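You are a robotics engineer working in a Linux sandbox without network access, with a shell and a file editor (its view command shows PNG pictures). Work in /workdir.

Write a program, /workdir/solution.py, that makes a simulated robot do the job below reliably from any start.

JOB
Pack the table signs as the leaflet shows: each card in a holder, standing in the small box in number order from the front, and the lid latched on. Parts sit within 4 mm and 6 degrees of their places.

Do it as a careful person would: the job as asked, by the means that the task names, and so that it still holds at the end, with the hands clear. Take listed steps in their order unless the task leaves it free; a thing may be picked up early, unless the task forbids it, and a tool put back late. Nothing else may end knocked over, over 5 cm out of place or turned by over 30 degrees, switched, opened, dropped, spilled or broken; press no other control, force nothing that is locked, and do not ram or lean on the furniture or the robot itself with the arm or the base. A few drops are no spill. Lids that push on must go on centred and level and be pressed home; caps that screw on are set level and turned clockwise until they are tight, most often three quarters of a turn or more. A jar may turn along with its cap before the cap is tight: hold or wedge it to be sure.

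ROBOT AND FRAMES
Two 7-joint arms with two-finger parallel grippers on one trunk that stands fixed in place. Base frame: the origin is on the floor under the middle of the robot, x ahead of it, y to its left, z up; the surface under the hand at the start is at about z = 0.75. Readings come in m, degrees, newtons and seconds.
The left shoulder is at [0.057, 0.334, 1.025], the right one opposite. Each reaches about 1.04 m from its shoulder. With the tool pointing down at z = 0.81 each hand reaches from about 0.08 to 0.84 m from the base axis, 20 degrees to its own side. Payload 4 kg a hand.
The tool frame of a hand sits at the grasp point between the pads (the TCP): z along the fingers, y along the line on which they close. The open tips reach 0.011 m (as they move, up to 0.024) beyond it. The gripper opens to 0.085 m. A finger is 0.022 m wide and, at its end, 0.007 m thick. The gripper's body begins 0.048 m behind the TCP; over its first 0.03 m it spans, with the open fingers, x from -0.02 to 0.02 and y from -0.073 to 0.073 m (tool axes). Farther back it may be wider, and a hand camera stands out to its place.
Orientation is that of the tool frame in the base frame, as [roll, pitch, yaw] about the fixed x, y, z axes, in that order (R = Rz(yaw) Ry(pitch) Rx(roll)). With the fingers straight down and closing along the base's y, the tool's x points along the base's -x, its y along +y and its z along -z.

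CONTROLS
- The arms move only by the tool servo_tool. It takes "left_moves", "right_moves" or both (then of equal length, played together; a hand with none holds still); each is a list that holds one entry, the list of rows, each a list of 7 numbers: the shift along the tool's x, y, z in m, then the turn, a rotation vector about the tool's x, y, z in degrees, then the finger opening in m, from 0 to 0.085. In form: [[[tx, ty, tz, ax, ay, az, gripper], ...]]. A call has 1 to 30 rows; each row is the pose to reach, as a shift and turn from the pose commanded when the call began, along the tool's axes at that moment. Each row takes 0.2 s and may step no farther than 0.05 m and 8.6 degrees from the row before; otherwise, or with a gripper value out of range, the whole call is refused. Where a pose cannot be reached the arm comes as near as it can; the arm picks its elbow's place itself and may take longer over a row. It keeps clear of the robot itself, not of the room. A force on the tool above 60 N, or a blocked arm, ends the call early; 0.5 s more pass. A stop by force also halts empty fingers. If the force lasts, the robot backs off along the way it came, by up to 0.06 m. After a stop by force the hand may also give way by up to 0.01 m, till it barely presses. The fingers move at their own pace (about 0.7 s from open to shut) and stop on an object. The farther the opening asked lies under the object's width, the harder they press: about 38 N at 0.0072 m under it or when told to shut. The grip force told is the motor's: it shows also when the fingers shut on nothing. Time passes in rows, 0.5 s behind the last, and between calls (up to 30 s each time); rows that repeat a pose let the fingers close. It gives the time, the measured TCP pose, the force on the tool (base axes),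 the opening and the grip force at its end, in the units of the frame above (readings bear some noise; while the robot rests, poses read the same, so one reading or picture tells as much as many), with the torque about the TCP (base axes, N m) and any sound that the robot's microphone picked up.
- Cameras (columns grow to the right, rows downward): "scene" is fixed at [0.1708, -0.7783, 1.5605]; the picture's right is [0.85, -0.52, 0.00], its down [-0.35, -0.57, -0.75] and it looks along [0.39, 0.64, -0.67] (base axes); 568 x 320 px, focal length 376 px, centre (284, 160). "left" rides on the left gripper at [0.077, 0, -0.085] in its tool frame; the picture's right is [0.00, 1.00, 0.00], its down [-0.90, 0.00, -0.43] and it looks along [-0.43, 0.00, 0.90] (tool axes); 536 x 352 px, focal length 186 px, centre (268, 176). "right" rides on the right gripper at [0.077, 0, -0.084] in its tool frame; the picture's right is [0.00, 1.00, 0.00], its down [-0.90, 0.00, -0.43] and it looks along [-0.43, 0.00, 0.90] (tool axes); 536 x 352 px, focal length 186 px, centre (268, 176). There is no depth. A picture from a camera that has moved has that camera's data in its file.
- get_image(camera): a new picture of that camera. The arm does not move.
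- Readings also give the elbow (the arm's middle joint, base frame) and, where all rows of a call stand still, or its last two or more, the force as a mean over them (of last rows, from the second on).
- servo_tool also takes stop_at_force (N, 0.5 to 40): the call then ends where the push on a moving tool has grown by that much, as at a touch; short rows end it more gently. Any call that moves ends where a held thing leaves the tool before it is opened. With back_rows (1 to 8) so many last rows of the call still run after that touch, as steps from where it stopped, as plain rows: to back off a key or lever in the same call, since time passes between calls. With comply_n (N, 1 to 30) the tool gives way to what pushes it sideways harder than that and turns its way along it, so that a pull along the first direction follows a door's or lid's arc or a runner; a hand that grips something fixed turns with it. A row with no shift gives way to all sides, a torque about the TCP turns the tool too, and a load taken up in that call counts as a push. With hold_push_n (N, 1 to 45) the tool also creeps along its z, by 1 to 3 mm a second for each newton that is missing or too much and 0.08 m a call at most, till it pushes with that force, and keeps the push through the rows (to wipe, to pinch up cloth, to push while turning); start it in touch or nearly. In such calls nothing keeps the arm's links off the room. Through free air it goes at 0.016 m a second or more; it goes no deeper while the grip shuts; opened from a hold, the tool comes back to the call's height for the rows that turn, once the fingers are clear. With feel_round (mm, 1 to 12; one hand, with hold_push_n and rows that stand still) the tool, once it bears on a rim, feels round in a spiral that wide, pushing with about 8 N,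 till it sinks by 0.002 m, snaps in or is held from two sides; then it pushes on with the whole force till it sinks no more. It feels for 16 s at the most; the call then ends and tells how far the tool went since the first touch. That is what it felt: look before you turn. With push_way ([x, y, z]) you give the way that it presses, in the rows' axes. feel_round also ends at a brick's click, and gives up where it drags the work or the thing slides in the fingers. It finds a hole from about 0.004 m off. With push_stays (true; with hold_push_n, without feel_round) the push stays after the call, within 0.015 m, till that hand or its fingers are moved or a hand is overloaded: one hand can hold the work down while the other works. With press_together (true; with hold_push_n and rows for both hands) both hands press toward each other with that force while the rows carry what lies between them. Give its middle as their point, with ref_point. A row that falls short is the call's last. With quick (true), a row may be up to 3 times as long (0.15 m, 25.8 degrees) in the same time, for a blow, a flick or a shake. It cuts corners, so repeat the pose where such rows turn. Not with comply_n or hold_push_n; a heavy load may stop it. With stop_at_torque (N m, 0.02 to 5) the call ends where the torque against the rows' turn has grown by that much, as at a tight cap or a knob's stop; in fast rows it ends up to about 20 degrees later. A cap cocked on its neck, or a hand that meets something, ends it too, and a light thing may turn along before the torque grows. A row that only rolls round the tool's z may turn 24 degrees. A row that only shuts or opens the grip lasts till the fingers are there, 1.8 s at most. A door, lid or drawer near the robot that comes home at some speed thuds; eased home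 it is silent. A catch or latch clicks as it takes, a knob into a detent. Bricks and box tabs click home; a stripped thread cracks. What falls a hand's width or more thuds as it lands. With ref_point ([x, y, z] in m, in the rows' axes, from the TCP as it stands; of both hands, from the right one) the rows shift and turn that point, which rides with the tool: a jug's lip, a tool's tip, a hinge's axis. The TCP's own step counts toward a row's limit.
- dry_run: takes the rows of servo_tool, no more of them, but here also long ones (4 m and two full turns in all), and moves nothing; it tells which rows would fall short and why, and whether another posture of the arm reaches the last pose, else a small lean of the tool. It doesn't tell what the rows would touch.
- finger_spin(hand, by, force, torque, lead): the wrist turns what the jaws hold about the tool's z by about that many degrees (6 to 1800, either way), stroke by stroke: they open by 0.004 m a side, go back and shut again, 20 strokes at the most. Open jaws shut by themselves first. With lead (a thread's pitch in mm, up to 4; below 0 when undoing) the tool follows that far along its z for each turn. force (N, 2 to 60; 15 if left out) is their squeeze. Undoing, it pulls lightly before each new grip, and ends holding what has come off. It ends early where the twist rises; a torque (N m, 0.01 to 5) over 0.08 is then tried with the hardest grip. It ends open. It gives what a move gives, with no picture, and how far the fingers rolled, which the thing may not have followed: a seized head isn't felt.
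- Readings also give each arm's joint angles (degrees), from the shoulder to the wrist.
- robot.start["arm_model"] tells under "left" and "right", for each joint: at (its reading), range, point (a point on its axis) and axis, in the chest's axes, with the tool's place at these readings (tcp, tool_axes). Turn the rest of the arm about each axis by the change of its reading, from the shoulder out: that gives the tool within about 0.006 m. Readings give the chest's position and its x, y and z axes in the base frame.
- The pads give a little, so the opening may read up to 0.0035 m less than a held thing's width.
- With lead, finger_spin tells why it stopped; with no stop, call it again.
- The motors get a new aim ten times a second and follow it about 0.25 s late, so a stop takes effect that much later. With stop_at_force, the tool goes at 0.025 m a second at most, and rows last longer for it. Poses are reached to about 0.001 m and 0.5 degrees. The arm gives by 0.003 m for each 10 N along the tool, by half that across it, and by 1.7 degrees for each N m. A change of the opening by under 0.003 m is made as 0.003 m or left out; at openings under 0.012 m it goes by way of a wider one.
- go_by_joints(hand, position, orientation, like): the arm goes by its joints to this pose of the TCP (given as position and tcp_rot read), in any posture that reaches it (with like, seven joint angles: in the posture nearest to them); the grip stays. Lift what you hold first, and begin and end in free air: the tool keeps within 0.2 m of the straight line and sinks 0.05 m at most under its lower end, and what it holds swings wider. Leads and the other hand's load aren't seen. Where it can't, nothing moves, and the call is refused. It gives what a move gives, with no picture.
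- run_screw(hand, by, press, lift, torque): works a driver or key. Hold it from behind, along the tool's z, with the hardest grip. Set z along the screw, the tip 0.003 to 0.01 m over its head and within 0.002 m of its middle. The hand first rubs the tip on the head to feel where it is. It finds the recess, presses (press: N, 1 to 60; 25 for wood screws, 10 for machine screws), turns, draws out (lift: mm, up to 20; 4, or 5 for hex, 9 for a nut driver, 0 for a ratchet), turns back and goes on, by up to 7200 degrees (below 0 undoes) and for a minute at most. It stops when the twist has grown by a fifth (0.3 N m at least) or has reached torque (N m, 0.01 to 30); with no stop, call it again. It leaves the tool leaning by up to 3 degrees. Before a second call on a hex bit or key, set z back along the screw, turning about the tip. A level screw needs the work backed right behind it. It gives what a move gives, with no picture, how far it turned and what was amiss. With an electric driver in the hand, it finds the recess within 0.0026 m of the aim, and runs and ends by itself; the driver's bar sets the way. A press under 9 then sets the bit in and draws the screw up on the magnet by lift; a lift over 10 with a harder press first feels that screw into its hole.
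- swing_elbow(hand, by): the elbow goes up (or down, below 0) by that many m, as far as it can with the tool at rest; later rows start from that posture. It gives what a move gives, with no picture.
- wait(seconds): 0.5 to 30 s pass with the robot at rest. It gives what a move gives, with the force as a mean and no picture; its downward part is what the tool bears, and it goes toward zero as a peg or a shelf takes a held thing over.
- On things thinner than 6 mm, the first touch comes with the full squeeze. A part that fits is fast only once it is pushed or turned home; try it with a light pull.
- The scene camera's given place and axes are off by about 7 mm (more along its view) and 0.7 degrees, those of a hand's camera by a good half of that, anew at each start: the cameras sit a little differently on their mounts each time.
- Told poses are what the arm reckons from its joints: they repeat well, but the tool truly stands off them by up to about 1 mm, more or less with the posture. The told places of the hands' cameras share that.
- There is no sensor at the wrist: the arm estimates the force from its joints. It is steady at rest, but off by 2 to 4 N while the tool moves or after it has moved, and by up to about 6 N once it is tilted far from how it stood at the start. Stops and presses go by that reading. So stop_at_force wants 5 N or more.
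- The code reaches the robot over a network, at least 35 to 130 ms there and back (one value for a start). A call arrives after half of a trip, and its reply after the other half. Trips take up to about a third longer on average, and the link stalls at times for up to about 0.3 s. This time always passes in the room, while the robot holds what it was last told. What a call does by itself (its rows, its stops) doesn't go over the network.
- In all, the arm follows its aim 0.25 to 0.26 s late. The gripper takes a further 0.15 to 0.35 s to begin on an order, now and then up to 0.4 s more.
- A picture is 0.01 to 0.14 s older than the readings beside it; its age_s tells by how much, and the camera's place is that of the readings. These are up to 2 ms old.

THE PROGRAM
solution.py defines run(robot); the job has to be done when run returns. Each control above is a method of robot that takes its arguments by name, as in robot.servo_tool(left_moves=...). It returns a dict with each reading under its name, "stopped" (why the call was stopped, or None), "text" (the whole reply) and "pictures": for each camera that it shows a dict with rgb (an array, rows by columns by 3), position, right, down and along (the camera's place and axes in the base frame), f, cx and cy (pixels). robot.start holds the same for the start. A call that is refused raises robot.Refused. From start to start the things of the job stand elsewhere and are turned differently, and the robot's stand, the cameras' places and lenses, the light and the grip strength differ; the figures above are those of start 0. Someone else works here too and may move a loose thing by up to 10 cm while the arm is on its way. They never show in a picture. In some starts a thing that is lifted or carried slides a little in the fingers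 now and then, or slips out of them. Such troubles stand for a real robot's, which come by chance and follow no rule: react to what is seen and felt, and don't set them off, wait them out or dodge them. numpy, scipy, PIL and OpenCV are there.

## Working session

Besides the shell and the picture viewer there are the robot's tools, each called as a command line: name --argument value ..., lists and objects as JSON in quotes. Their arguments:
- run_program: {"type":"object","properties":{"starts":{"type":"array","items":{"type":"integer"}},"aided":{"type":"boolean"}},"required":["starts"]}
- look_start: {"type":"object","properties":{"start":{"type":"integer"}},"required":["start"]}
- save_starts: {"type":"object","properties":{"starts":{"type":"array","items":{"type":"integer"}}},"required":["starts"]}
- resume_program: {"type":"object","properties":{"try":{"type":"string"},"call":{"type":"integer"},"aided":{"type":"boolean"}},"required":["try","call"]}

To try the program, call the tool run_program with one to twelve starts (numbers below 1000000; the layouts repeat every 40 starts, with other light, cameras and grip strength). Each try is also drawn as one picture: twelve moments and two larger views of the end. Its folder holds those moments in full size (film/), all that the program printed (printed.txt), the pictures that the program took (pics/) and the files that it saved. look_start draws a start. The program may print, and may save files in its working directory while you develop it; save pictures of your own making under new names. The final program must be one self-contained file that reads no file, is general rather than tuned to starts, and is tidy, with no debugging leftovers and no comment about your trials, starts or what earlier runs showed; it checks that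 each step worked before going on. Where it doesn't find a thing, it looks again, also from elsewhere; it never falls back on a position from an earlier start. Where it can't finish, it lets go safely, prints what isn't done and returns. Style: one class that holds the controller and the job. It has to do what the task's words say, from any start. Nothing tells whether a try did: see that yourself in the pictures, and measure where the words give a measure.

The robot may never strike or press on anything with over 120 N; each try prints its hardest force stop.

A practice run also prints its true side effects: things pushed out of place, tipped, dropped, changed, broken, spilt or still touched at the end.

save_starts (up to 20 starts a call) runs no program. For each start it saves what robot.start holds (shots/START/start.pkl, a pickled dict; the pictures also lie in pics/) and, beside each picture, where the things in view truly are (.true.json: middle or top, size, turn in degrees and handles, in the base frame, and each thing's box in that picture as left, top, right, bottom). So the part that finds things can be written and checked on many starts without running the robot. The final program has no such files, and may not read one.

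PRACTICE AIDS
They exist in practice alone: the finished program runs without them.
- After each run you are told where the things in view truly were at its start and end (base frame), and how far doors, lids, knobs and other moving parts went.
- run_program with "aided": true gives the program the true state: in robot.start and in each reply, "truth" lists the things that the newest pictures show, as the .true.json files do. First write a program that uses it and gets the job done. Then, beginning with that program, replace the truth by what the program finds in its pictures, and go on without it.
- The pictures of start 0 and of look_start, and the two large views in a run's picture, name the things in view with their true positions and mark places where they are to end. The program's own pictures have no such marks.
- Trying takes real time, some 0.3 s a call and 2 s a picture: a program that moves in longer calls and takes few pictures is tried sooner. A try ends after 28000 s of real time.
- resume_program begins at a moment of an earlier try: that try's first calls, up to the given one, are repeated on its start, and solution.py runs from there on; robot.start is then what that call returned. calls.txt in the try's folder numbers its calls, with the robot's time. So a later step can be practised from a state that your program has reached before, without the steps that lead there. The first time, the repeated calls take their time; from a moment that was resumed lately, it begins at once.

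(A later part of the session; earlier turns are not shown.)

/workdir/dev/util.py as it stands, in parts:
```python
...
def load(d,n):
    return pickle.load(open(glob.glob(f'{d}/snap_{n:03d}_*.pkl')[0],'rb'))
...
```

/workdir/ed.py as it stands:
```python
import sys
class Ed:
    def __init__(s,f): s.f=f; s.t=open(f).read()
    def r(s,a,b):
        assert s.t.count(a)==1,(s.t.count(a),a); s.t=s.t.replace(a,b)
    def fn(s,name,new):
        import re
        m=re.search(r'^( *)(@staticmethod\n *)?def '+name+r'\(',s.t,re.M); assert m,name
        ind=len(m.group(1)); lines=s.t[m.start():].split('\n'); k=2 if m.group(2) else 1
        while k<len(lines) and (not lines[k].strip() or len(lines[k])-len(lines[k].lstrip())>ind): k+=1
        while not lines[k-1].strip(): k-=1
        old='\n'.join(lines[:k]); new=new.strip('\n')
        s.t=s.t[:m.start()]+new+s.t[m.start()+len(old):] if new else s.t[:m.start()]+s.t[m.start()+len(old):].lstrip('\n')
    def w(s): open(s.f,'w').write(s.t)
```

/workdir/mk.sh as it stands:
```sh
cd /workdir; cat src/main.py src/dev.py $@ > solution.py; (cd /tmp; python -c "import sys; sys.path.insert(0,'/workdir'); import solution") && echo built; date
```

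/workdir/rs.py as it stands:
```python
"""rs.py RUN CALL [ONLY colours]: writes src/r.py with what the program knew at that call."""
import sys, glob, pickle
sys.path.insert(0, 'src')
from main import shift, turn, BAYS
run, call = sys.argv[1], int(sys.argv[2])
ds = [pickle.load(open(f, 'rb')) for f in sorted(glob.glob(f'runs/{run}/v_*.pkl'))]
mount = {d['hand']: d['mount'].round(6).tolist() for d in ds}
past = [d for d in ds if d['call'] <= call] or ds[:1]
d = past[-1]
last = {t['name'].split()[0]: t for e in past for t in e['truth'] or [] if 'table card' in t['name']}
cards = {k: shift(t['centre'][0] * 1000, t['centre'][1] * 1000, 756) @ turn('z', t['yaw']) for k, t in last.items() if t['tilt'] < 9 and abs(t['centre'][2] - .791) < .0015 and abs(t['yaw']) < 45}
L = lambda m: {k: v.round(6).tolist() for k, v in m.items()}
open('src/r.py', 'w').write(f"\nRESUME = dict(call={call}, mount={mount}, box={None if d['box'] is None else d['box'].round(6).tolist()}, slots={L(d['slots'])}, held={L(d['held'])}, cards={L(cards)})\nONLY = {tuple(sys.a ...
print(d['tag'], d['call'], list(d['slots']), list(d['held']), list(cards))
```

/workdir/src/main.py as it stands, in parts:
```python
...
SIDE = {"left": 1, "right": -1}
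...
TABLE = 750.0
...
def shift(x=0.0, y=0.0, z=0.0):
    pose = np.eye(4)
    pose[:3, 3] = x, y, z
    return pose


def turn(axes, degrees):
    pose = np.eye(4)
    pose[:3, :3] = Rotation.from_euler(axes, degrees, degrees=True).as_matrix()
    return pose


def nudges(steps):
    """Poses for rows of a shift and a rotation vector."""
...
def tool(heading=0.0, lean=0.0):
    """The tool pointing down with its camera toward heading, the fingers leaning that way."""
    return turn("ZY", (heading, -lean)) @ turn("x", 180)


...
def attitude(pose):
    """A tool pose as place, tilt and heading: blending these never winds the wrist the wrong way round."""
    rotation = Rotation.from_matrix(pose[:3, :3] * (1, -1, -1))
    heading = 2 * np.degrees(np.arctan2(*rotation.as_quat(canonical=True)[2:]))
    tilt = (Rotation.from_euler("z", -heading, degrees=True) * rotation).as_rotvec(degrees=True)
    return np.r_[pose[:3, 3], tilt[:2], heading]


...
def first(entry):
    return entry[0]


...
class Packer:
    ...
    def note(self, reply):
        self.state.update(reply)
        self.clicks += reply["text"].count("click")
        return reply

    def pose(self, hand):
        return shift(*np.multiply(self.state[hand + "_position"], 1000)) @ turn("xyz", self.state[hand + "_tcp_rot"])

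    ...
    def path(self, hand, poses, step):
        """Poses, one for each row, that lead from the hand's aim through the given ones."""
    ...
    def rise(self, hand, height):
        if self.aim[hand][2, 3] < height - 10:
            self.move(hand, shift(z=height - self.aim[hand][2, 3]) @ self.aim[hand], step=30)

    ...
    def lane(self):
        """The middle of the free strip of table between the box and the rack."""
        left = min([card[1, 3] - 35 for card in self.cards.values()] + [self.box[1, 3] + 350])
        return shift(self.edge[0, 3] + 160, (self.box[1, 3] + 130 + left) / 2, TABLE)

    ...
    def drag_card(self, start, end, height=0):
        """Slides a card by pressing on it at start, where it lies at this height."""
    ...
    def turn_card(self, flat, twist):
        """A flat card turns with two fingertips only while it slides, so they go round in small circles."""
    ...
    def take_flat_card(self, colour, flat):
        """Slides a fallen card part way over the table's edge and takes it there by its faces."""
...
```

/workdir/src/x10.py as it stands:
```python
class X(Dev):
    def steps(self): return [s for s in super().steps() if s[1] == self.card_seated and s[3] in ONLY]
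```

resume_program --try "057_start10" --call 321 --aided true

```text
start 10: the program ran to its end; ended at 701 s after 55 calls; force stops 0; side effects: none; picture: runs/058_start10/film.png
truly, at the start (base frame, m): small clear box middle [0.637, -0.207, 0.797], turned -96.0 degrees; lid with the black handle middle [0.617, -0.466, 0.769], turned 91.0 degrees; acrylic sign holder middle [0.495, 0.044, 0.781], turned -87.0 degrees; red table card middle [0.589, 0.212, 0.791], turned 3.0 degrees; acrylic sign holder middle [0.59, 0.025, 0.781], turned -88.0 degrees; yellow table card middle [0.592, 0.152, 0.791], turned 3.0 degrees; acrylic sign holder middle [0.676, 0.041, 0.781], turned -83.0 degrees; green table card middle [0.588, 0.241, 0.791], turned 3.0 degrees; acrylic sign holder middle [0.784, 0.066, 0.781], turned -104.0 degrees; blue table card middle [0.591, 0.178, 0.791], turned 3.0 degrees; card rack middle [0.59, 0.195, 0.76], turned 3.0 degrees; right latch of the small box middle [0.625, -0.32, 0.81], turned to 158.0 degrees (shut 0.0, open 158.0); left latch of the small box middle [0.65, -0.094, 0.81], turned to 158.0 degrees (shut 0.0, open 158.0); marker pack middle [0.565, 0.335, 0.759], turned -3.0 degrees
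truly, at the end (base frame, m): small clear box middle [0.637, -0.207, 0.797], turned -96.0 degrees; lid with the black handle middle [0.617, -0.466, 0.769], turned 91.0 degrees; acrylic sign holder middle [0.617, -0.204, 0.785], turned -96.0 degrees; red table card middle [0.576, -0.201, 0.793], turned -97.0 degrees; acrylic sign holder middle [0.698, -0.213, 0.785], turned -96.0 degrees; yellow table card middle [0.616, -0.203, 0.793], turned -96.0 degrees; acrylic sign holder middle [0.577, -0.201, 0.785], turned -97.0 degrees; green table card middle [0.657, -0.21, 0.793], turned 84.0 degrees; acrylic sign holder middle [0.657, -0.209, 0.785], turned -96.0 degrees; blue table card middle [0.589, 0.19, 0.791], turned 3.0 degrees; right latch of the small box middle [0.625, -0.32, 0.81], turned to 157.8 degrees (shut 0.0, open 158.0); card rack middle [0.59, 0.204, 0.76], turned 3.0 degrees; table sign leaflet middle [0.859, -0.39, 0.895], turned -90.0 degrees
truly, parts that move: right latch of the small box turns from 0 (shut) to 158 (open) degrees: 158 at the start, 157.8 to 158 on the way, 157.8 at the end; left latch of the small box turns from 0 (shut) to 158 (open) degrees: 158 at the start, 157.8 to 158 on the way, 157.8 at the end; brown kit box left front ear turns from 90 (shut) to 0 (open) degrees: -0 at the start, -0 to -0 on the way, -0 at the end; brown kit box left side turns from 90 (shut) to 0 (open) degrees: 0 at the start, 0 to 0 on the way, 0 at the end; brown kit box inner wall turns from 90 (shut) to 0 (open) degrees: -0 at the start, -0 to -0 on the way, -0 at the end; brown kit box wall top turns from 90 (shut) to 0 (open) degrees: -0 at the start, -0 to -0 on the way, -0 at the end; brown kit box front wall turns from 90 (shut) to 0 (open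) degrees: -0 at the start, -0 to -0 on the way, -0 at the end
  (call 323, picture 0)
The signs are packed and the lid is latched.
t 701.2 calls 360 pictures 10
```

```bash
cd /workdir; grep -v "EDGE" runs/058_start10/log.txt | cut -c1-170; head -12 runs/058_start10/joints.txt; python rs.py 054_start12 160 yellow; sh mk.sh src/r.py src/x10.py
```

```text
SURVEY call 323 t 621.4 picture 1
  5 measure_card  ?         green  q 0.95 step [-2.1  0.   0.2 -0.  -0.4  0. ] err [-39.8  -0.4 -20.3] yaw 0.5 tilt 0
  5 measure_card  CARD_FACE green  q 0.95 step [ 0.1  0.2  0.2 -0.   0.  -0. ] err [0.2 0.6 0.3] yaw 0.3 tilt 0
    shut left 1.6 call 340
  6 measure_card  ?         green  q 0.84 step [-1.2 -0.   0.3  0.   0.2 -0. ] err [-20.6  -0.2 -14.2] yaw 0.5 tilt 0
  6 measure_card  CARD_FACE green  q 0.85 step [ 0.  -0.5  0.5 -0.  -0.   0. ] err [ 0.6 -0.3  0.3] yaw 0.0 tilt 0
  7 insert_card   BOX       pale   q 0.78 step [ 0.  -0.1 -0.2  0.   0.  -0. ] err [-0.5 -0.8 -0.2] yaw -0.4 tilt 0
  8 insert_card   BOX       pale   q 0.75 step [-0.   0.  -0.2  0.   0.   0. ] err [ 0.1 -0.1 -0.2] yaw -0.3 tilt 0
 10 card_seated   BOX       pale   q 0.77 step [-0.   0.   0.1  0.   0.   0.1] err [-0.2 -0.2  0.1] yaw -0.3 tilt 0
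 10 card_seated   CARD_TOP  green  q 0.69 step [-1.  -0.2 -0.9  0.   0.7  0. ] err [-0.4  0.1 -0.8] yaw -0.5 tilt 0
322 home [-36  12  -8  96  -8  68  61] [ 54  39 -25  95 -75 -62  23]
323 home [-18   8  -4  84   0  88  14] [ 54  39 -25  95 -75 -62  23]
324 survey [-18   8  -4  84   0  88  14] [ -66   28  -91  102 -139  -61  146]
325 survey [-18   8  -4  84   0  88  14] [ -67   28  -91  102 -139  -61  146]
326 survey
327 survey [-12   5  -9 103  -1  50   4] [ -67   28  -91  102 -139  -61  146]
328 survey
329 survey [-12   5  -9 104  -1  50   4] [ -19   18  -69  106 -125  -53  105]
330 survey
331 survey [ 31   7  -6 108  34  41 -58] [ -18   18  -69  106 -125  -53  105]
332 survey
333 measure_card [ 31   7  -6 108  34  41 -58] [ 21  50 -38 129 -40 -76  28]
measure_card 160 ['blue', 'red', 'yellow', 'green'] [] ['green', 'blue']
built
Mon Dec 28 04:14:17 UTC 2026
```

resume_program --try "054_start12" --call 160 --aided true

```text
start 12: the program ran to its end; ended at 800 s after 203 calls; force stops 0; side effects: none; picture: runs/059_start12/film.png
truly, at the start (base frame, m): small clear box middle [0.601, -0.08, 0.797], turned -88.0 degrees; lid with the black handle middle [0.623, -0.382, 0.769], turned 168.0 degrees; acrylic sign holder middle [0.515, 0.156, 0.781], turned -100.0 degrees; red table card middle [0.564, 0.34, 0.791], turned -5.0 degrees; acrylic sign holder middle [0.586, 0.142, 0.781], turned -94.0 degrees; yellow table card middle [0.558, 0.28, 0.791], turned -5.0 degrees; acrylic sign holder middle [0.658, 0.127, 0.781], turned -80.0 degrees; green table card middle [0.566, 0.369, 0.791], turned -5.0 degrees; acrylic sign holder middle [0.851, 0.093, 0.781], turned -120.0 degrees; blue table card middle [0.56, 0.306, 0.791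], turned -5.0 degrees; right latch of the small box middle [0.606, -0.194, 0.81], turned to 158.0 degrees (shut 0.0, open 158.0); left latch of the small box middle [0.596, 0.033, 0.81], turned to 158.0 degrees (shut 0.0, open 158.0); card rack middle [0.562, 0.323, 0.76], turned -5.0 degrees; marker pack middle [0.565, 0.435, 0.759], turned -3.0 degrees
truly, at the end (base frame, m): small clear box middle [0.601, -0.08, 0.797], turned -88.0 degrees; lid with the black handle middle [0.623, -0.382, 0.769], turned 168.0 degrees; acrylic sign holder middle [0.58, -0.082, 0.785], turned -87.0 degrees; red table card middle [0.54, -0.083, 0.793], turned -88.0 degrees; acrylic sign holder middle [0.662, -0.077, 0.785], turned -87.0 degrees; yellow table card middle [0.57, 0.256, 0.765], turned -5.0 degrees; acrylic sign holder middle [0.54, -0.082, 0.785], turned -88.0 degrees; green table card middle [0.565, 0.374, 0.791], turned -5.0 degrees; acrylic sign holder middle [0.622, -0.08, 0.785], turned -88.0 degrees; blue table card middle [0.561, 0.314, 0.791], turned -5.0 degrees; brown kit box left front ear middle [0.517, 0.591, 0.751], turned to -0.0 degrees (shut 90.0, open 0.0); card rack middle [0.562, 0.326, 0.76], turned -5.0 degrees; brown kit box inner wall middle [0.64, 0.531, 0.751], turned to -0.0 degrees (shut 90.0, open 0.0); brown kit box wall top middle [0.64, 0.56, 0.751], turned to -0.0 degrees (shut 90.0, open 0.0); brown kit box front wall middle [0.64, 0.59, 0.751], turned to -0.0 degrees (shut 90.0, open 0.0); brown kit box left side middle [0.517, 0.713, 0.751], turned to 0.0 degrees (shut 90.0, open 0.0)
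truly, parts that move: right latch of the small box turns from 0 (shut) to 158 (open) degrees: 158 at the start, 157.9 to 158 on the way, 157.9 at the end; left latch of the small box turns from 0 (shut) to 158 (open) degrees: 158 at the start, 157.9 to 158 on the way, 157.9 at the end; brown kit box left front ear turns from 90 (shut) to 0 (open) degrees: -0 at the start, -0 to -0 on the way, -0 at the end; brown kit box inner wall turns from 90 (shut) to 0 (open) degrees: -0 at the start, -0 to -0 on the way, -0 at the end; brown kit box wall top turns from 90 (shut) to 0 (open) degrees: -0 at the start, -0 to -0 on the way, -0 at the end; brown kit box front wall turns from 90 (shut) to 0 (open) degrees: -0 at the start, -0 to -0 on the way, -0 at the end; brown kit box right front ear turns from 90 (shut) to 0 (open) degrees: -0 at the start, -0 to -0 on the way, -0 at the end; brown kit box left side turns from 90 (shut) to 0 (open) degrees: 0 at the start, 0 to 0 on the way, 0 at the end
  (call 164, picture 0)
  askew 0.69 [-14, 352, 20] 88 true [([-13, 352, 21], 90)] call 177 picture 6
  edge 449.0 lane [609.3 159.7] right [464.3 174.7] 75
Trouble: the yellow card is not where it was seen.
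  (call 187, picture 7)
  askew 0.74 [-16, 342, 16] 63 true [([-16, 341, 17], 62)] call 200 picture 13
  edge 450.0 lane [609.7 159.8] right [464.7 174.8] 75
Trouble: the yellow card is not where it was seen.
  (call 210, picture 14)
  askew 0.70 [-18, 341, 16] 67 true [([-15, 340, 17], 63)] call 223 picture 20
  edge 450.0 lane [609.6 159.8] right [464.5 174.8] 75
  flat left [570.1 263.7] -96 call 233 picture 21
Trouble: something is in the way of the left hand.
  (call 235, picture 21)
  askew 0.57 [-18, 341, 17] 70 true [([-16, 340, 17], 63)] call 249 picture 27
  edge 450.0 lane [609.6 159.9] right [464.5 174.9] 75
Trouble: the yellow card is not where it was seen.
  (call 259, picture 28)
  askew 0.74 [-16, 340, 16] 64 true [([-16, 340, 16], 63)] call 272 picture 34
  edge 450.0 lane [610.  159.9] left [465.  114.9] -85
  flat left [570.3 263.4] -96 call 282 picture 35
Trouble: something is in the way of the right hand.
  (call 285, picture 35)
  askew 0.75 [-18, 340, 15] 68 true [([-16, 339, 16], 64)] call 299 picture 41
  edge 450.0 lane [609.5 159.8] right [464.6 174.8] 75
  flat left [569.4 263.2] -95 call 308 picture 42
Trouble: something is in the way of the left hand.
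  (call 311, picture 42)
  askew 0.66 [-15, 340, 13] 68 true [([-15, 338, 16], 64)] call 325 picture 48
  edge 449.0 lane [609.2 159.7] right [464.  174.7] 75
  flat left [570.1 262. ] -96 call 335 picture 49
Trouble: something is in the way of the left hand.
  (call 338, picture 49)
  askew 0.73 [-16, 338, 15] 65 true [([-15, 337, 16], 65)] call 352 picture 55
  edge 450.0 lane [609.6 160. ] right [464.7 175. ] 75
Trouble: the yellow card is not where it was seen.
Not done: the yellow card is not in its holder, nor is what comes after that.
t 800.0 calls 363 pictures 56
```

```bash
cd /workdir; cat > /tmp/e1.py <<'E'
import sys; sys.path.insert(0,'/workdir')
from ed import Ed
e=Ed('/workdir/src/main.py')
e.r('''            rim = [card @ shift(x, 0, z) for x in (-45, 0, 45) for z in (13, 57)]
            start = min(rim, key=lambda point: point[1, 3] * np.sign((card - self.lane())[1, 3]) + point[2, 3])
            self.drag_card(start, self.lane(), start[2, 3] - TABLE + 6)
            return self.take_flat_card(colour, self.lane())
''','''            way = np.sign((self.lane() - card)[1, 3])
            rim = [card @ shift(x, 0, z) for x, z in ((0, 5), (0, 65), (-65, 35), (65, 35))]
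            start = max(rim, key=lambda point: point[2, 3] - way * point[1, 3])
            self.drag_card(start, shift(y=65 * way) @ start, start[2, 3] - TABLE + 6)
            return self.take_flat_card(colour, shift(y=100 * way) @ start)
''')
e.r('''product(SIDE, (-90, -45, 0), (0, 20, 35)):
            press = tool''','''product(SIDE, (-90, -45, 0), (0,) if height else (0, 20, 35)):
            press = tool''')
e.r('''"hold_push_n": 5 if height else 10''','''"hold_push_n": 10''')
e.r("step=4 if height else 15","step=5 if height else 15")
e.w()
E
python /tmp/e1.py; python rs.py 054_start12 160 yellow; sh mk.sh src/r.py src/x10.py; cat > p/fk.py <<'E'
from h import *
d=pickle.load(open('/workdir/shots/0/start.pkl','rb'))
def fk(hand,q):
    m=d['arm_model'][hand]; T=np.eye(4)
    for at,p,ax,a in zip(m['at'],m['point'],m['axis'],q):
        p=np.multiply(p,1000); T=T@shift(*p)@nudges([(0,0,0,*np.multiply(ax,a-at))])[0]@shift(*-p)
    E=np.eye(4); E[:3,:3]=np.array(m['tool_axes']).T; E[:3,3]=np.multiply(m['tcp'],1000)
    return shift(z=1025)@T@E
def dev(hand,a,b):
    P=np.array([fk(hand,q)[:3,3] for q in np.linspace(a,b,21)]); u=P[-1]-P[0]
    t=np.clip((P-P[0])@u/(u@u),0,1); return round(norm(P-P[0]-t[:,None]*u,axis=1).max()), round(min(P[0,2],P[-1,2])-P[:,2].min())
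if __name__=='__main__':
    home=[-18,8,-4,84,0,88,14]
    for mid in ([-14,5,0,85,0,0,14],[-14,15,0,100,0,0,14],[-14,25,0,115,0,0,14],[0,25,0,115,0,0,0]):
      print(mid,attitude(fk('right',mid)),'to home',dev('right',mid,home))
      for q in ([54,39,-25,95,-75,-62,23],[-66,28,-91,102,-139,-61,146],[-16,80,-117,88,-100,-118,175],[-18,78,-91,133,-48,-42,26],[4,61,-79,70,-121,-91,124],[-19,18,-69,106,-125,-53,105],[-49,72,-85,133,-112,-15,103]):
        print('   ',q,attitude(fk('right',q)),'home',dev('right',q,home),'mid',dev('right',q,mid))
E
cd p; python fk.py
```

```text
measure_card 160 ['blue', 'red', 'yellow', 'green'] [] ['green', 'blue']
built
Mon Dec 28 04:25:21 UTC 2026
[-14, 5, 0, 85, 0, 0, 14] [ 701.2 -488.5 1444.1  -21.8  -87.3    0. ] to home (90, 0)
    [54, 39, -25, 95, -75, -62, 23] [ 502.5  205.7 1044.3   37.   -58.1  -15.9] home (179, 0) mid (190, 0)
    [-66, 28, -91, 102, -139, -61, 146] [ 508.7 -346.9 1060.9   -0.1  -22.2    0.9] home (308, 0) mid (112, 0)
    [-16, 80, -117, 88, -100, -118, 175] [ 515.4 -193.3  942.1   -0.3    1.    71.8] home (378, 0) mid (238, 0)
    [-18, 78, -91, 133, -48, -42, 26] [375.9  75.7 926.9  59.4  -0.4 -12.6] home (143, 27) mid (254, 30)
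    [4, 61, -79, 70, -121, -91, 124] [521.3 -18.5 933.3  -0.3   0.4  15.3] home (404, 0) mid (222, 0)
    [-19, 18, -69, 106, -125, -53, 105] [ 513.3 -133.7 1060.8    0.2  -35.4   -0.4] home (252, 0) mid (125, 0)
    [-49, 72, -85, 133, -112, -15, 103] [377.1 -70.4 925.1  59.6   0.3  -4.9] home (167, 0) mid (270, 67)
[-14, 15, 0, 100, 0, 0, 14] [ 714.6 -491.8 1167.7  -15.7  -63.1    0. ] to home (46, 23)
    [54, 39, -25, 95, -75, -62, 23] [ 502.5  205.7 1044.3   37.   -58.1  -15.9] home (179, 0) mid (179, 0)
    [-66, 28, -91, 102, -139, -61, 146] [ 508.7 -346.9 1060.9   -0.1  -22.2    0.9] home (308, 0) mid (54, 0)
    [-16, 80, -117, 88, -100, -118, 175] [ 515.4 -193.3  942.1   -0.3    1.    71.8] home (378, 0) mid (239, 3)
    [-18, 78, -91, 133, -48, -42, 26] [375.9  75.7 926.9  59.4  -0.4 -12.6] home (143, 27) mid (191, 64)
    [4, 61, -79, 70, -121, -91, 124] [521.3 -18.5 933.3  -0.3   0.4  15.3] home (404, 0) mid (232, 0)
    [-19, 18, -69, 106, -125, -53, 105] [ 513.3 -133.7 1060.8    0.2  -35.4   -0.4] home (252, 0) mid (138, 0)
    [-49, 72, -85, 133, -112, -15, 103] [377.1 -70.4 925.1  59.6   0.3  -4.9] home (167, 0) mid (200, 97)
[-14, 25, 0, 115, 0, 0, 14] [ 621.9 -468.7  928.3   -9.7  -38.8    0. ] to home (4, 0)
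    [54, 39, -25, 95, -75, -62, 23] [ 502.5  205.7 1044.3   37.   -58.1  -15.9] home (179, 0) mid (175, 0)
    [-66, 28, -91, 102, -139, -61, 146] [ 508.7 -346.9 1060.9   -0.1  -22.2    0.9] home (308, 0) mid (143, 0)
    [-16, 80, -117, 88, -100, -118, 175] [ 515.4 -193.3  942.1   -0.3    1.    71.8] home (378, 0) mid (245, 0)
    [-18, 78, -91, 133, -48, -42, 26] [375.9  75.7 926.9  59.4  -0.4 -12.6] home (143, 27) mid (146, 122)
    [4, 61, -79, 70, -121, -91, 124] [521.3 -18.5 933.3  -0.3   0.4  15.3] home (404, 0) mid (260, 0)
    [-19, 18, -69, 106, -125, -53, 105] [ 513.3 -133.7 1060.8    0.2  -35.4   -0.4] home (252, 0) mid (159, 0)
    [-49, 72, -85, 133, -112, -15, 103] [377.1 -70.4 925.1  59.6   0.3  -4.9] home (167, 0) mid (148, 141)
[0, 25, 0, 115, 0, 0, 0] [ 638.7 -328.7  928.3   -0.   -40.     0. ] to home (29, 0)
    [54, 39, -25, 95, -75, -62, 23] [ 502.5  205.7 1044.3   37.   -58.1  -15.9] home (179, 0) mid (135, 0)
    [-66, 28, -91, 102, -139, -61, 146] [ 508.7 -346.9 1060.9   -0.1  -22.2    0.9] home (308, 0) mid (150, 0)
    [-16, 80, -117, 88, -100, -118, 175] [ 515.4 -193.3  942.1   -0.3    1.    71.8] home (378, 0) mid (239, 0)
    [-18, 78, -91, 133, -48, -42, 26] [375.9  75.7 926.9  59.4  -0.4 -12.6] home (143, 27) mid (131, 122)
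    [4, 61, -79, 70, -121, -91, 124] [521.3 -18.5 933.3  -0.3   0.4  15.3] home (404, 0) mid (238, 0)
    [-19, 18, -69, 106, -125, -53, 105] [ 513.3 -133.7 1060.8    0.2  -35.4   -0.4] home (252, 0) mid (145, 0)
    [-49, 72, -85, 133, -112, -15, 103] [377.1 -70.4 925.1  59.6   0.3  -4.9] home (167, 0) mid (143, 141)
```

resume_program --try "054_start12" --call 160 --aided true

```text
start 12: the program ran to its end; ended at 448 s after 87 calls; force stops 0; side effects: none; picture: runs/060_start12/film.png
truly, at the start (base frame, m): small clear box middle [0.601, -0.08, 0.797], turned -88.0 degrees; lid with the black handle middle [0.623, -0.382, 0.769], turned 168.0 degrees; acrylic sign holder middle [0.515, 0.156, 0.781], turned -100.0 degrees; red table card middle [0.564, 0.34, 0.791], turned -5.0 degrees; acrylic sign holder middle [0.586, 0.142, 0.781], turned -94.0 degrees; yellow table card middle [0.558, 0.28, 0.791], turned -5.0 degrees; acrylic sign holder middle [0.658, 0.127, 0.781], turned -80.0 degrees; green table card middle [0.566, 0.369, 0.791], turned -5.0 degrees; acrylic sign holder middle [0.851, 0.093, 0.781], turned -120.0 degrees; blue table card middle [0.56, 0.306, 0.791], turned -5.0 degrees; right latch of the small box middle [0.606, -0.194, 0.81], turned to 158.0 degrees (shut 0.0, open 158.0); left latch of the small box middle [0.596, 0.033, 0.81], turned to 158.0 degrees (shut 0.0, open 158.0); card rack middle [0.562, 0.323, 0.76], turned -5.0 degrees; marker pack middle [0.565, 0.435, 0.759], turned -3.0 degrees
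truly, at the end (base frame, m): small clear box middle [0.601, -0.08, 0.797], turned -88.0 degrees; lid with the black handle middle [0.623, -0.382, 0.769], turned 168.0 degrees; acrylic sign holder middle [0.579, -0.082, 0.785], turned -87.0 degrees; red table card middle [0.54, -0.083, 0.793], turned -88.0 degrees; acrylic sign holder middle [0.662, -0.077, 0.785], turned -87.0 degrees; yellow table card middle [0.579, -0.081, 0.793], turned -87.0 degrees; acrylic sign holder middle [0.54, -0.082, 0.785], turned -88.0 degrees; green table card middle [0.566, 0.374, 0.791], turned -5.0 degrees; acrylic sign holder middle [0.622, -0.08, 0.785], turned -88.0 degrees; blue table card middle [0.563, 0.314, 0.791], turned -5.0 degrees; brown kit box left front ear middle [0.517, 0.591, 0.751], turned to -0.0 degrees (shut 90.0, open 0.0); card rack middle [0.562, 0.326, 0.76], turned -5.0 degrees; brown kit box inner wall middle [0.64, 0.531, 0.751], turned to -0.0 degrees (shut 90.0, open 0.0); brown kit box wall top middle [0.64, 0.56, 0.751], turned to -0.0 degrees (shut 90.0, open 0.0); brown kit box front wall middle [0.64, 0.59, 0.751], turned to -0.0 degrees (shut 90.0, open 0.0); brown kit box left side middle [0.517, 0.713, 0.751], turned to 0.0 degrees (shut 90.0, open 0.0)
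truly, parts that move: right latch of the small box turns from 0 (shut) to 158 (open) degrees: 158 at the start, 157.8 to 158 on the way, 157.8 at the end; left latch of the small box turns from 0 (shut) to 158 (open) degrees: 158 at the start, 157.8 to 158 on the way, 157.8 at the end; brown kit box inner wall turns from 90 (shut) to 0 (open) degrees: -0 at the start, -0 to -0 on the way, -0 at the end; brown kit box left front ear turns from 90 (shut) to 0 (open) degrees: -0 at the start, -0 to -0 on the way, -0 at the end; brown kit box wall top turns from 90 (shut) to 0 (open) degrees: -0 at the start, -0 to -0 on the way, -0 at the end; brown kit box front wall turns from 90 (shut) to 0 (open) degrees: -0 at the start, -0 to -0 on the way, -0 at the end; brown kit box left side turns from 90 (shut) to 0 (open) degrees: 0 at the start, 0 to 0 on the way, 0 at the end
  (call 164, picture 0)
  askew 0.71 [-15, 351, 20] 87 true [([-13, 352, 21], 90)] call 177 picture 6
  edge 449.0 lane [609.3 160. ] left [464.2 115. ] -85
  flat left [572.7 233.3] -98 call 186 picture 7
  flat left [597.  185.3] -97 call 196 picture 8
  flat left [598.5 181.2] -85 call 205 picture 9
  flat left [472.7 118.2] -85 call 214 picture 10
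  flat left [466.  115.1] -85 call 224 picture 11
The signs are packed and the lid is latched.
t 447.8 calls 247 pictures 16
```

```bash
cd /workdir/p; cat > /tmp/t.py <<'E'
import sys; sys.path.insert(0,'/workdir/p')
from fk import *
home=[-18,8,-4,84,0,88,14]
Q=([54,39,-25,95,-75,-62,23],[-66,28,-91,102,-139,-61,146],[-16,80,-117,88,-100,-118,175],[-18,60,-91,133,-65,-42,26],[4,61,-79,70,-121,-91,124],[-19,18,-69,106,-125,-53,105],[-55,55,-100,133,-112,-25,103],[36,50,-46,132,-68,-95,-71],[91,43,26,110,-104,-42,-52])
for mid in ([0,0,0,110,0,0,0],[0,5,0,105,0,0,0],[0,-5,0,120,0,0,0],[10,0,0,115,0,0,0]):
    print(mid,attitude(fk('right',mid)),attitude(fk('left',mid))[:3],'to home',dev('right',mid,home),[dev('right',q,mid) for q in Q])
E
python /tmp/t.py
```

```text
[0, 0, 0, 110, 0, 0, 0] [ 646.2 -328.7 1232.3   -0.   -70.     0. ] [ 646.2  328.6 1232.5] to home (61, 9) [(149, 0), (102, 0), (233, 0), (134, 13), (217, 0), (110, 0), (152, 51), (148, 0), (134, 0)]
[0, 5, 0, 105, 0, 0, 0] [ 682.9 -328.7 1230.7   -0.   -70.     0. ] [ 682.9  328.6 1230.9] to home (62, 10) [(147, 0), (98, 0), (223, 0), (140, 13), (207, 0), (106, 0), (155, 49), (151, 0), (137, 0)]
[0, -5, 0, 120, 0, 0, 0] [ 588.7 -328.7 1180.4   -0.   -65.     0. ] [ 588.7  328.6 1180.6] to home (53, 17) [(149, 0), (103, 0), (247, 0), (116, 18), (239, 0), (123, 0), (138, 61), (136, 0), (126, 0)]
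[10, 0, 0, 115, 0, 0, 0] [ 616.5 -230.5 1182.    -0.   -65.    10. ] [ 616.6  230.4 1182.2] to home (62, 18) [(131, 0), (129, 0), (216, 0), (106, 18), (210, 0), (95, 0), (134, 59), (133, 0), (111, 0)]
```

```bash
cd /workdir; cat > /tmp/e1.py <<'E'
import sys; sys.path.insert(0,'/workdir')
from ed import Ed
e=Ed('/workdir/src/main.py')
e.fn('home','''    def home(self, hand):
        """Brings the arm into the posture from which it works; a wrist that is bent backward is straightened first."""
        self.rise(hand, 1040)
        postures = [((615, 250, 1190), 66, [8, 0, 0, 114, 0, 0, 0]), ((420, 420, 1120), 0, [-14, 5, 0, 85, 0, 90, 14])]
        for (x, y, z), lean, joints in postures[self.state[hand + "_joint angles"][5] > 0:]:
            with suppress(self.robot.Refused):
                self.note(self.robot.go_by_joints(hand=hand, position=[x / 1000, y / 1000 * SIDE[hand], z / 1000],
                                                  orientation=[180, -lean, 0], like=joints))
        self.aim[hand] = self.pose(hand)
''')
e.r('''    def turn_card(self''','''    def turn_card(self''')
e.w()
E
python /tmp/e1.py; cd src; python -c "
from main import *
print(np.abs(turn('xyz',(180,-66,0))-tool(0,66)).max())"; cd ..; sed -i 's/^RANGE = .*/RANGE = (30, 330)/' src/x8.py; sh mk.sh src/x8.py
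```

```text
6.162975822039155e-33
built
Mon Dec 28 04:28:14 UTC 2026
```

run_program --starts '[8,9,13,14,15,16,17,18]' --aided true

```text
start 8: the program ran to its end; ended at 1312 s after 619 calls; force stops 0; side effects: none; picture: runs/061_start8/film.png
truly, at the start (base frame, m): small clear box middle [0.546, -0.188, 0.797], turned -102.0 degrees; lid with the black handle middle [0.573, -0.476, 0.769], turned -90.0 degrees; acrylic sign holder middle [0.452, 0.08, 0.781], turned -89.0 degrees; red table card middle [0.579, 0.215, 0.791], turned 9.0 degrees; acrylic sign holder middle [0.545, 0.033, 0.781], turned -90.0 degrees; yellow table card middle [0.589, 0.155, 0.791], turned 9.0 degrees; acrylic sign holder middle [0.608, 0.032, 0.781], turned -92.0 degrees; green table card middle [0.574, 0.244, 0.791], turned 9.0 degrees; acrylic sign holder middle [0.781, -0.046, 0.781], turned -116.0 degrees; blue table card middle [0.585, 0.181, 0.791], turned 9.0 degrees; right latch of the small box middle [0.522, -0.299, 0.81], turned to 158.0 degrees (shut 0.0, open 158.0); left latch of the small box middle [0.57, -0.077, 0.81], turned to 158.0 degrees (shut 0.0, open 158.0); card rack middle [0.582, 0.198, 0.76], turned 9.0 degrees; marker pack middle [0.515, 0.335, 0.759], turned -3.0 degrees; table sign leaflet middle [0.795, -0.39, 0.895], turned -92.0 degrees; red timer middle [0.665, 0.335, 0.759], turned -95.0 degrees
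truly, at the end (base frame, m): small clear box middle [0.546, -0.188, 0.797], turned -102.0 degrees; lid with the black handle middle [0.573, -0.476, 0.769], turned -90.0 degrees; acrylic sign holder middle [0.526, -0.185, 0.785], turned -102.0 degrees; red table card middle [0.486, -0.177, 0.793], turned 78.0 degrees; acrylic sign holder middle [0.605, -0.202, 0.785], turned -102.0 degrees; yellow table card middle [0.526, -0.186, 0.793], turned -102.0 degrees; acrylic sign holder middle [0.486, -0.177, 0.785], turned -102.0 degrees; green table card middle [0.565, -0.194, 0.793], turned -102.0 degrees; acrylic sign holder middle [0.565, -0.194, 0.785], turned -102.0 degrees; blue table card middle [0.605, -0.203, 0.793], turned 78.0 degrees; right latch of the small box middle [0.522, -0.299, 0.81], turned to 157.7 degrees (shut 0.0, open 158.0); marker pack middle [0.515, 0.335, 0.759], turned -3.0 degrees; brown kit box inner wall middle [0.59, 0.431, 0.751], turned to -0.0 degrees (shut 90.0, open 0.0); table sign leaflet middle [0.795, -0.39, 0.895], turned -92.0 degrees; card rack middle [0.556, 0.199, 0.76], turned 15.0 degrees
truly, parts that move: right latch of the small box turns from 0 (shut) to 158 (open) degrees: 158 at the start, 157.7 to 158 on the way, 157.7 at the end; left latch of the small box turns from 0 (shut) to 158 (open) degrees: 158 at the start, 157.7 to 158 on the way, 157.7 at the end; brown kit box left front ear turns from 90 (shut) to 0 (open) degrees: -0 at the start, -0 to -0 on the way, -0 at the end; brown kit box inner wall turns from 90 (shut) to 0 (open) degrees: -0 at the start, -0 to -0 on the way, -0 at the end; brown kit box wall top turns from 90 (shut) to 0 (open) degrees: -0 at the start, -0 to -0 on the way, -0 at the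 end; brown kit box front wall turns from 90 (shut) to 0 (open) degrees: -0 at the start, -0 to -0 on the way, -0 at the end; brown kit box left side turns from 90 (shut) to 0 (open) degrees: 0 at the start, 0 to 0 on the way, 0 at the end
-78.  212.3  30.1] [-1.7  2.5 79.7] left [ 511.4   37.2  815.4    1.7   -2.5 -100.2] call 54 picture 19
  high touch put_aside 8.1 call 63
  (call 72, picture 22)
Trouble: the right hand lost what it held.
  (call 134, picture 40)
Trouble: the right hand lost what it held.
  (call 156, picture 48)
Trouble: stopped in row 3 (right hand): the held thing left the tool; the commanded pose is now the measured one.
  (call 157, picture 48)
  thud enter_bay call 184
Trouble: the right hand lost what it held.
  (call 184, picture 58)
DROP red [-46.0, 249.0, 123.0] call 255 picture 79 [([-44.0, 284.0, 11.0], 73, -8)]
Trouble: dropped.
  (call 255, picture 79)
  askew 0.66 [-44, 284, 12] 75 true [([-44, 284, 12], 73)] call 268 picture 85
  edge 400.0 lane [559.5  30. ] left [414.5  30.1] -90
  flat left [563.5  53.6] -95 call 278 picture 86
  flat left [429.6  31.1] -94 call 287 picture 87
  flat left [419.4  30. ] -94 call 296 picture 88
  flat left [416.9  30.3] -95 call 306 picture 89
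  thud insert_card call 319
Trouble: the left hand lost what it held.
  (call 319, picture 90)
  edge 400.0 lane [559.9  32. ] right [414.8 122. ] 85
  flat right [527.5 -21.4] 75 call 334 picture 97
  flat right [424.6 110.9] 77 call 343 picture 98
  flat left [421.8 119.7] 77 call 353 picture 99
  flat left [417.8 121.4] 78 call 363 picture 100
  thud release call 396
DROP yellow [-27.0, 347.0, 117.0] call 399 picture 108 [([-29.0, 345.0, 42.0], 1, 10)]
Trouble: dropped.
  (call 399, picture 108)
  askew 0.42 [-30, 343, 43] 2 true [([-28, 345, 42], 1)] call 412 picture 114
Trouble: the left hand lost what it held.
  (call 444, picture 123)
  askew 0.36 [-71, 447, 53] 41 true [([-63, 431, 42], 0)] call 458 picture 129
  thud release call 493
DROP blue [-44.0, 348.0, 127.0] call 496 picture 139 [([-34.0, 306.0, 12.0], 108, 2)]
Trouble: dropped.
  (call 496, picture 139)
  askew 0.82 [-33, 306, 13] 106 true [([-32, 307, 13], 108)] call 509 picture 145
  edge 399.0 lane [559.5  51.7] left [414.4  51.7] -90
  flat left [581.4  79.9] 102 call 518 picture 146
  flat left [562.8  54.8] 102 call 527 picture 147
  flat left [568.1  48.1] 147 call 536 picture 148
  flat left [573.5  45.7] -163 call 545 picture 149
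  flat left [569.8  41.8] -113 call 554 picture 150
  flat left [570.8  36.5] -91 call 563 picture 151
  flat left [429.5  49.4] -91 call 572 picture 152
  flat left [417.8  50.2] -91 call 582 picture 153
The signs are packed and the lid is latched.
t 1312.1 calls 618 pictures 159

start 9: the program ran to its end; ended at 409 s after 232 calls; force stops 0; side effects: sign card is still touched; picture: runs/061_start9/film.png
truly, at the start (base frame, m): small clear box middle [0.571, -0.218, 0.797], turned -82.0 degrees; lid with the black handle middle [0.566, -0.489, 0.769], turned -72.0 degrees; acrylic sign holder middle [0.463, 0.025, 0.781], turned -84.0 degrees; red table card middle [0.685, 0.228, 0.791], turned -15.0 degrees; acrylic sign holder middle [0.541, 0.034, 0.781], turned -103.0 degrees; yellow table card middle [0.669, 0.17, 0.791], turned -15.0 degrees; acrylic sign holder middle [0.622, 0.016, 0.781], turned -95.0 degrees; green table card middle [0.693, 0.257, 0.791], turned -15.0 degrees; acrylic sign holder middle [0.785, -0.019, 0.781], turned -82.0 degrees; blue table card middle [0.676, 0.195, 0.791], turned -15.0 degrees; left latch of the small box middle [0.556, -0.105, 0.81], turned to 158.0 degrees (shut 0.0, open 158.0); right latch of the small box middle [0.586, -0.33, 0.81], turned to 158.0 degrees (shut 0.0, open 158.0); marker pack middle [0.515, 0.335, 0.759], turned -3.0 degrees; card rack middle [0.681, 0.211, 0.76], turned -15.0 degrees
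truly, at the end (base frame, m): small clear box middle [0.512, -0.234, 0.797], turned -82.0 degrees; lid with the black handle middle [0.566, -0.489, 0.769], turned -72.0 degrees; acrylic sign holder middle [0.492, -0.236, 0.785], turned -82.0 degrees; red table card middle [0.463, -0.218, 0.944], turned 107.0 degrees; acrylic sign holder middle [0.573, -0.225, 0.785], turned -82.0 degrees; yellow table card middle [0.669, 0.171, 0.791], turned -16.0 degrees; acrylic sign holder middle [0.451, -0.242, 0.785], turned -82.0 degrees; green table card middle [0.694, 0.258, 0.791], turned -16.0 degrees; acrylic sign holder middle [0.532, -0.23, 0.785], turned -82.0 degrees; blue table card middle [0.678, 0.201, 0.791], turned -16.0 degrees; left latch of the small box middle [0.496, -0.121, 0.81], turned to 157.9 degrees (shut 0.0, open 158.0); right latch of the small box middle [0.528, -0.346, 0.81], turned to 157.9 degrees (shut 0.0, open 158.0); table sign leaflet middle [0.797, -0.399, 0.895], turned -90.0 degrees
truly, parts that move: left latch of the small box turns from 0 (shut) to 158 (open) degrees: 158 at the start, 157.9 to 158 on the way, 157.9 at the end; right latch of the small box turns from 0 (shut) to 158 (open) degrees: 158 at the start, 157.9 to 158 on the way, 157.9 at the end; brown kit box left front ear turns from 90 (shut) to 0 (open) degrees: -0 at the start, -0 to -0 on the way, -0 at the end; brown kit box inner wall turns from 90 (shut) to 0 (open) degrees: -0 at the start, -0 to -0 on the way, -0 at the end; brown kit box wall top turns from 90 (shut) to 0 (open) degrees: -0 at the start, -0 to -0 on the way, -0 at the end; brown kit box front wall turns from 90 (shut) to 0 (open) degrees: -0 at the start, -0 to -0 on the way, -0 at the end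; brown kit box left side turns from 90 (shut) to 0 (open) degrees: 0 at the start, 0 to 0 on the way, 0 at the end
 -16)]
Trouble: dropped.
  (call 123, picture 35)
  edge 399.0 lane [559.    6.1] left [414.1   6.1] -90
  flat left [583.9  37.5] 74 call 139 picture 42
  flat left [564.3   9.8] 74 call 149 picture 43
  flat left [563.2   2.4] 20 call 158 picture 44
  flat left [559.4  -7.7] -31 call 168 picture 45
  flat right [554.6 -13.3] -84 call 179 picture 46
  flat left [426.8   5.9] -83 call 189 picture 47
  flat left [416.6   5.6] -83 call 198 picture 48
  MISS insert_card left [-15.5  -7.   -0.5   0.2   0.   -5.5] [ 443.5 -204.2  938.7   -0.    -0.7  -81.5] [  36.   77. -108.   43.  -86. -111.  175.] call 212
  MISS insert_card left [-14.5  -5.4 -35.6   0.2   0.   -5.3] [ 445.  -203.2  902.6   -0.    -0.7  -81.3] [  36.   78. -110.   44.  -84. -112.  175.] call 215
Trouble: the left arm fell short.
  (call 215, picture 50)
  MISS home left [-2.8 -1.2 94.4  0.  -0.  -0.5] [ 448.1 -187.7 1040.     0.1   -0.7  -76. ] [  36.   78. -112.   43.  -82. -113.  175.] call 217
Trouble: the left arm fell short.
  (call 217, picture 50)
  MISS home left [-1.7 -1.1 87.7 -0.3  0.4 -0.5] [ 449.  -185.8 1040.     0.1   -0.7  -75.5] [  36.   77. -112.   42.  -83. -114.  175.] call 219
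Trouble: the left arm fell short.
  (call 219, picture 50)
  MISS home left [-2.5 -0.8 82.5  0.   0.  -0.5] [ 450.1 -184.9 1040.    -0.2   -1.1  -75. ] [  36.   76. -112.   42.  -83. -114.  175.] call 221
Trouble: the left arm fell short.
  (call 221, picture 50)
  MISS home left [-2.  -0.7 76.9  0.   0.  -0. ] [ 450.4 -183.9 1040.    -0.2   -1.1  -74.5] [  37.   76. -112.   41.  -83. -114.  176.] call 223
Trouble: the left arm fell short.
  (call 223, picture 50)
  MISS home left [-2.7 -0.2 72.   0.   0.  -0.5] [ 450.7 -183.3 1040.    -0.2   -1.1  -74.5] [  37.   75. -112.   41.  -83. -114.  175.] call 225
Trouble: the left arm fell short.
  (call 225, picture 50)
  MISS home left [-2.  -1.  67.1  0.   0.  -0.5] [ 450.3 -182.  1040.    -0.2   -1.1  -74. ] [  37.   75. -112.   40.  -83. -115.  175.] call 227
Trouble: the left arm fell short.
Not done: the red card is not in its holder, nor is what comes after that.
  MISS home left [-2.  -1.1 61.4 -0.6 -0.1 -0.4] [ 450.8 -181.1 1040.    -0.2   -1.1  -73.5] [  37.   74. -112.   39.  -84. -115.  176.] call 229
Trouble: the left arm fell short.
  MISS home left [-1.7 -1.4 57.6  0.  -0.   0. ] [ 451.4 -180.1 1040.    -0.8   -1.   -73.1] [  37.   74. -112.   38.  -84. -115.  176.] call 231
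Trouble: the left arm fell short.
t 409.4 calls 231 pictures 50

start 13: the program ran to its end; ended at 1011 s after 516 calls; force stops 0; side effects: none; picture: runs/061_start13/film.png
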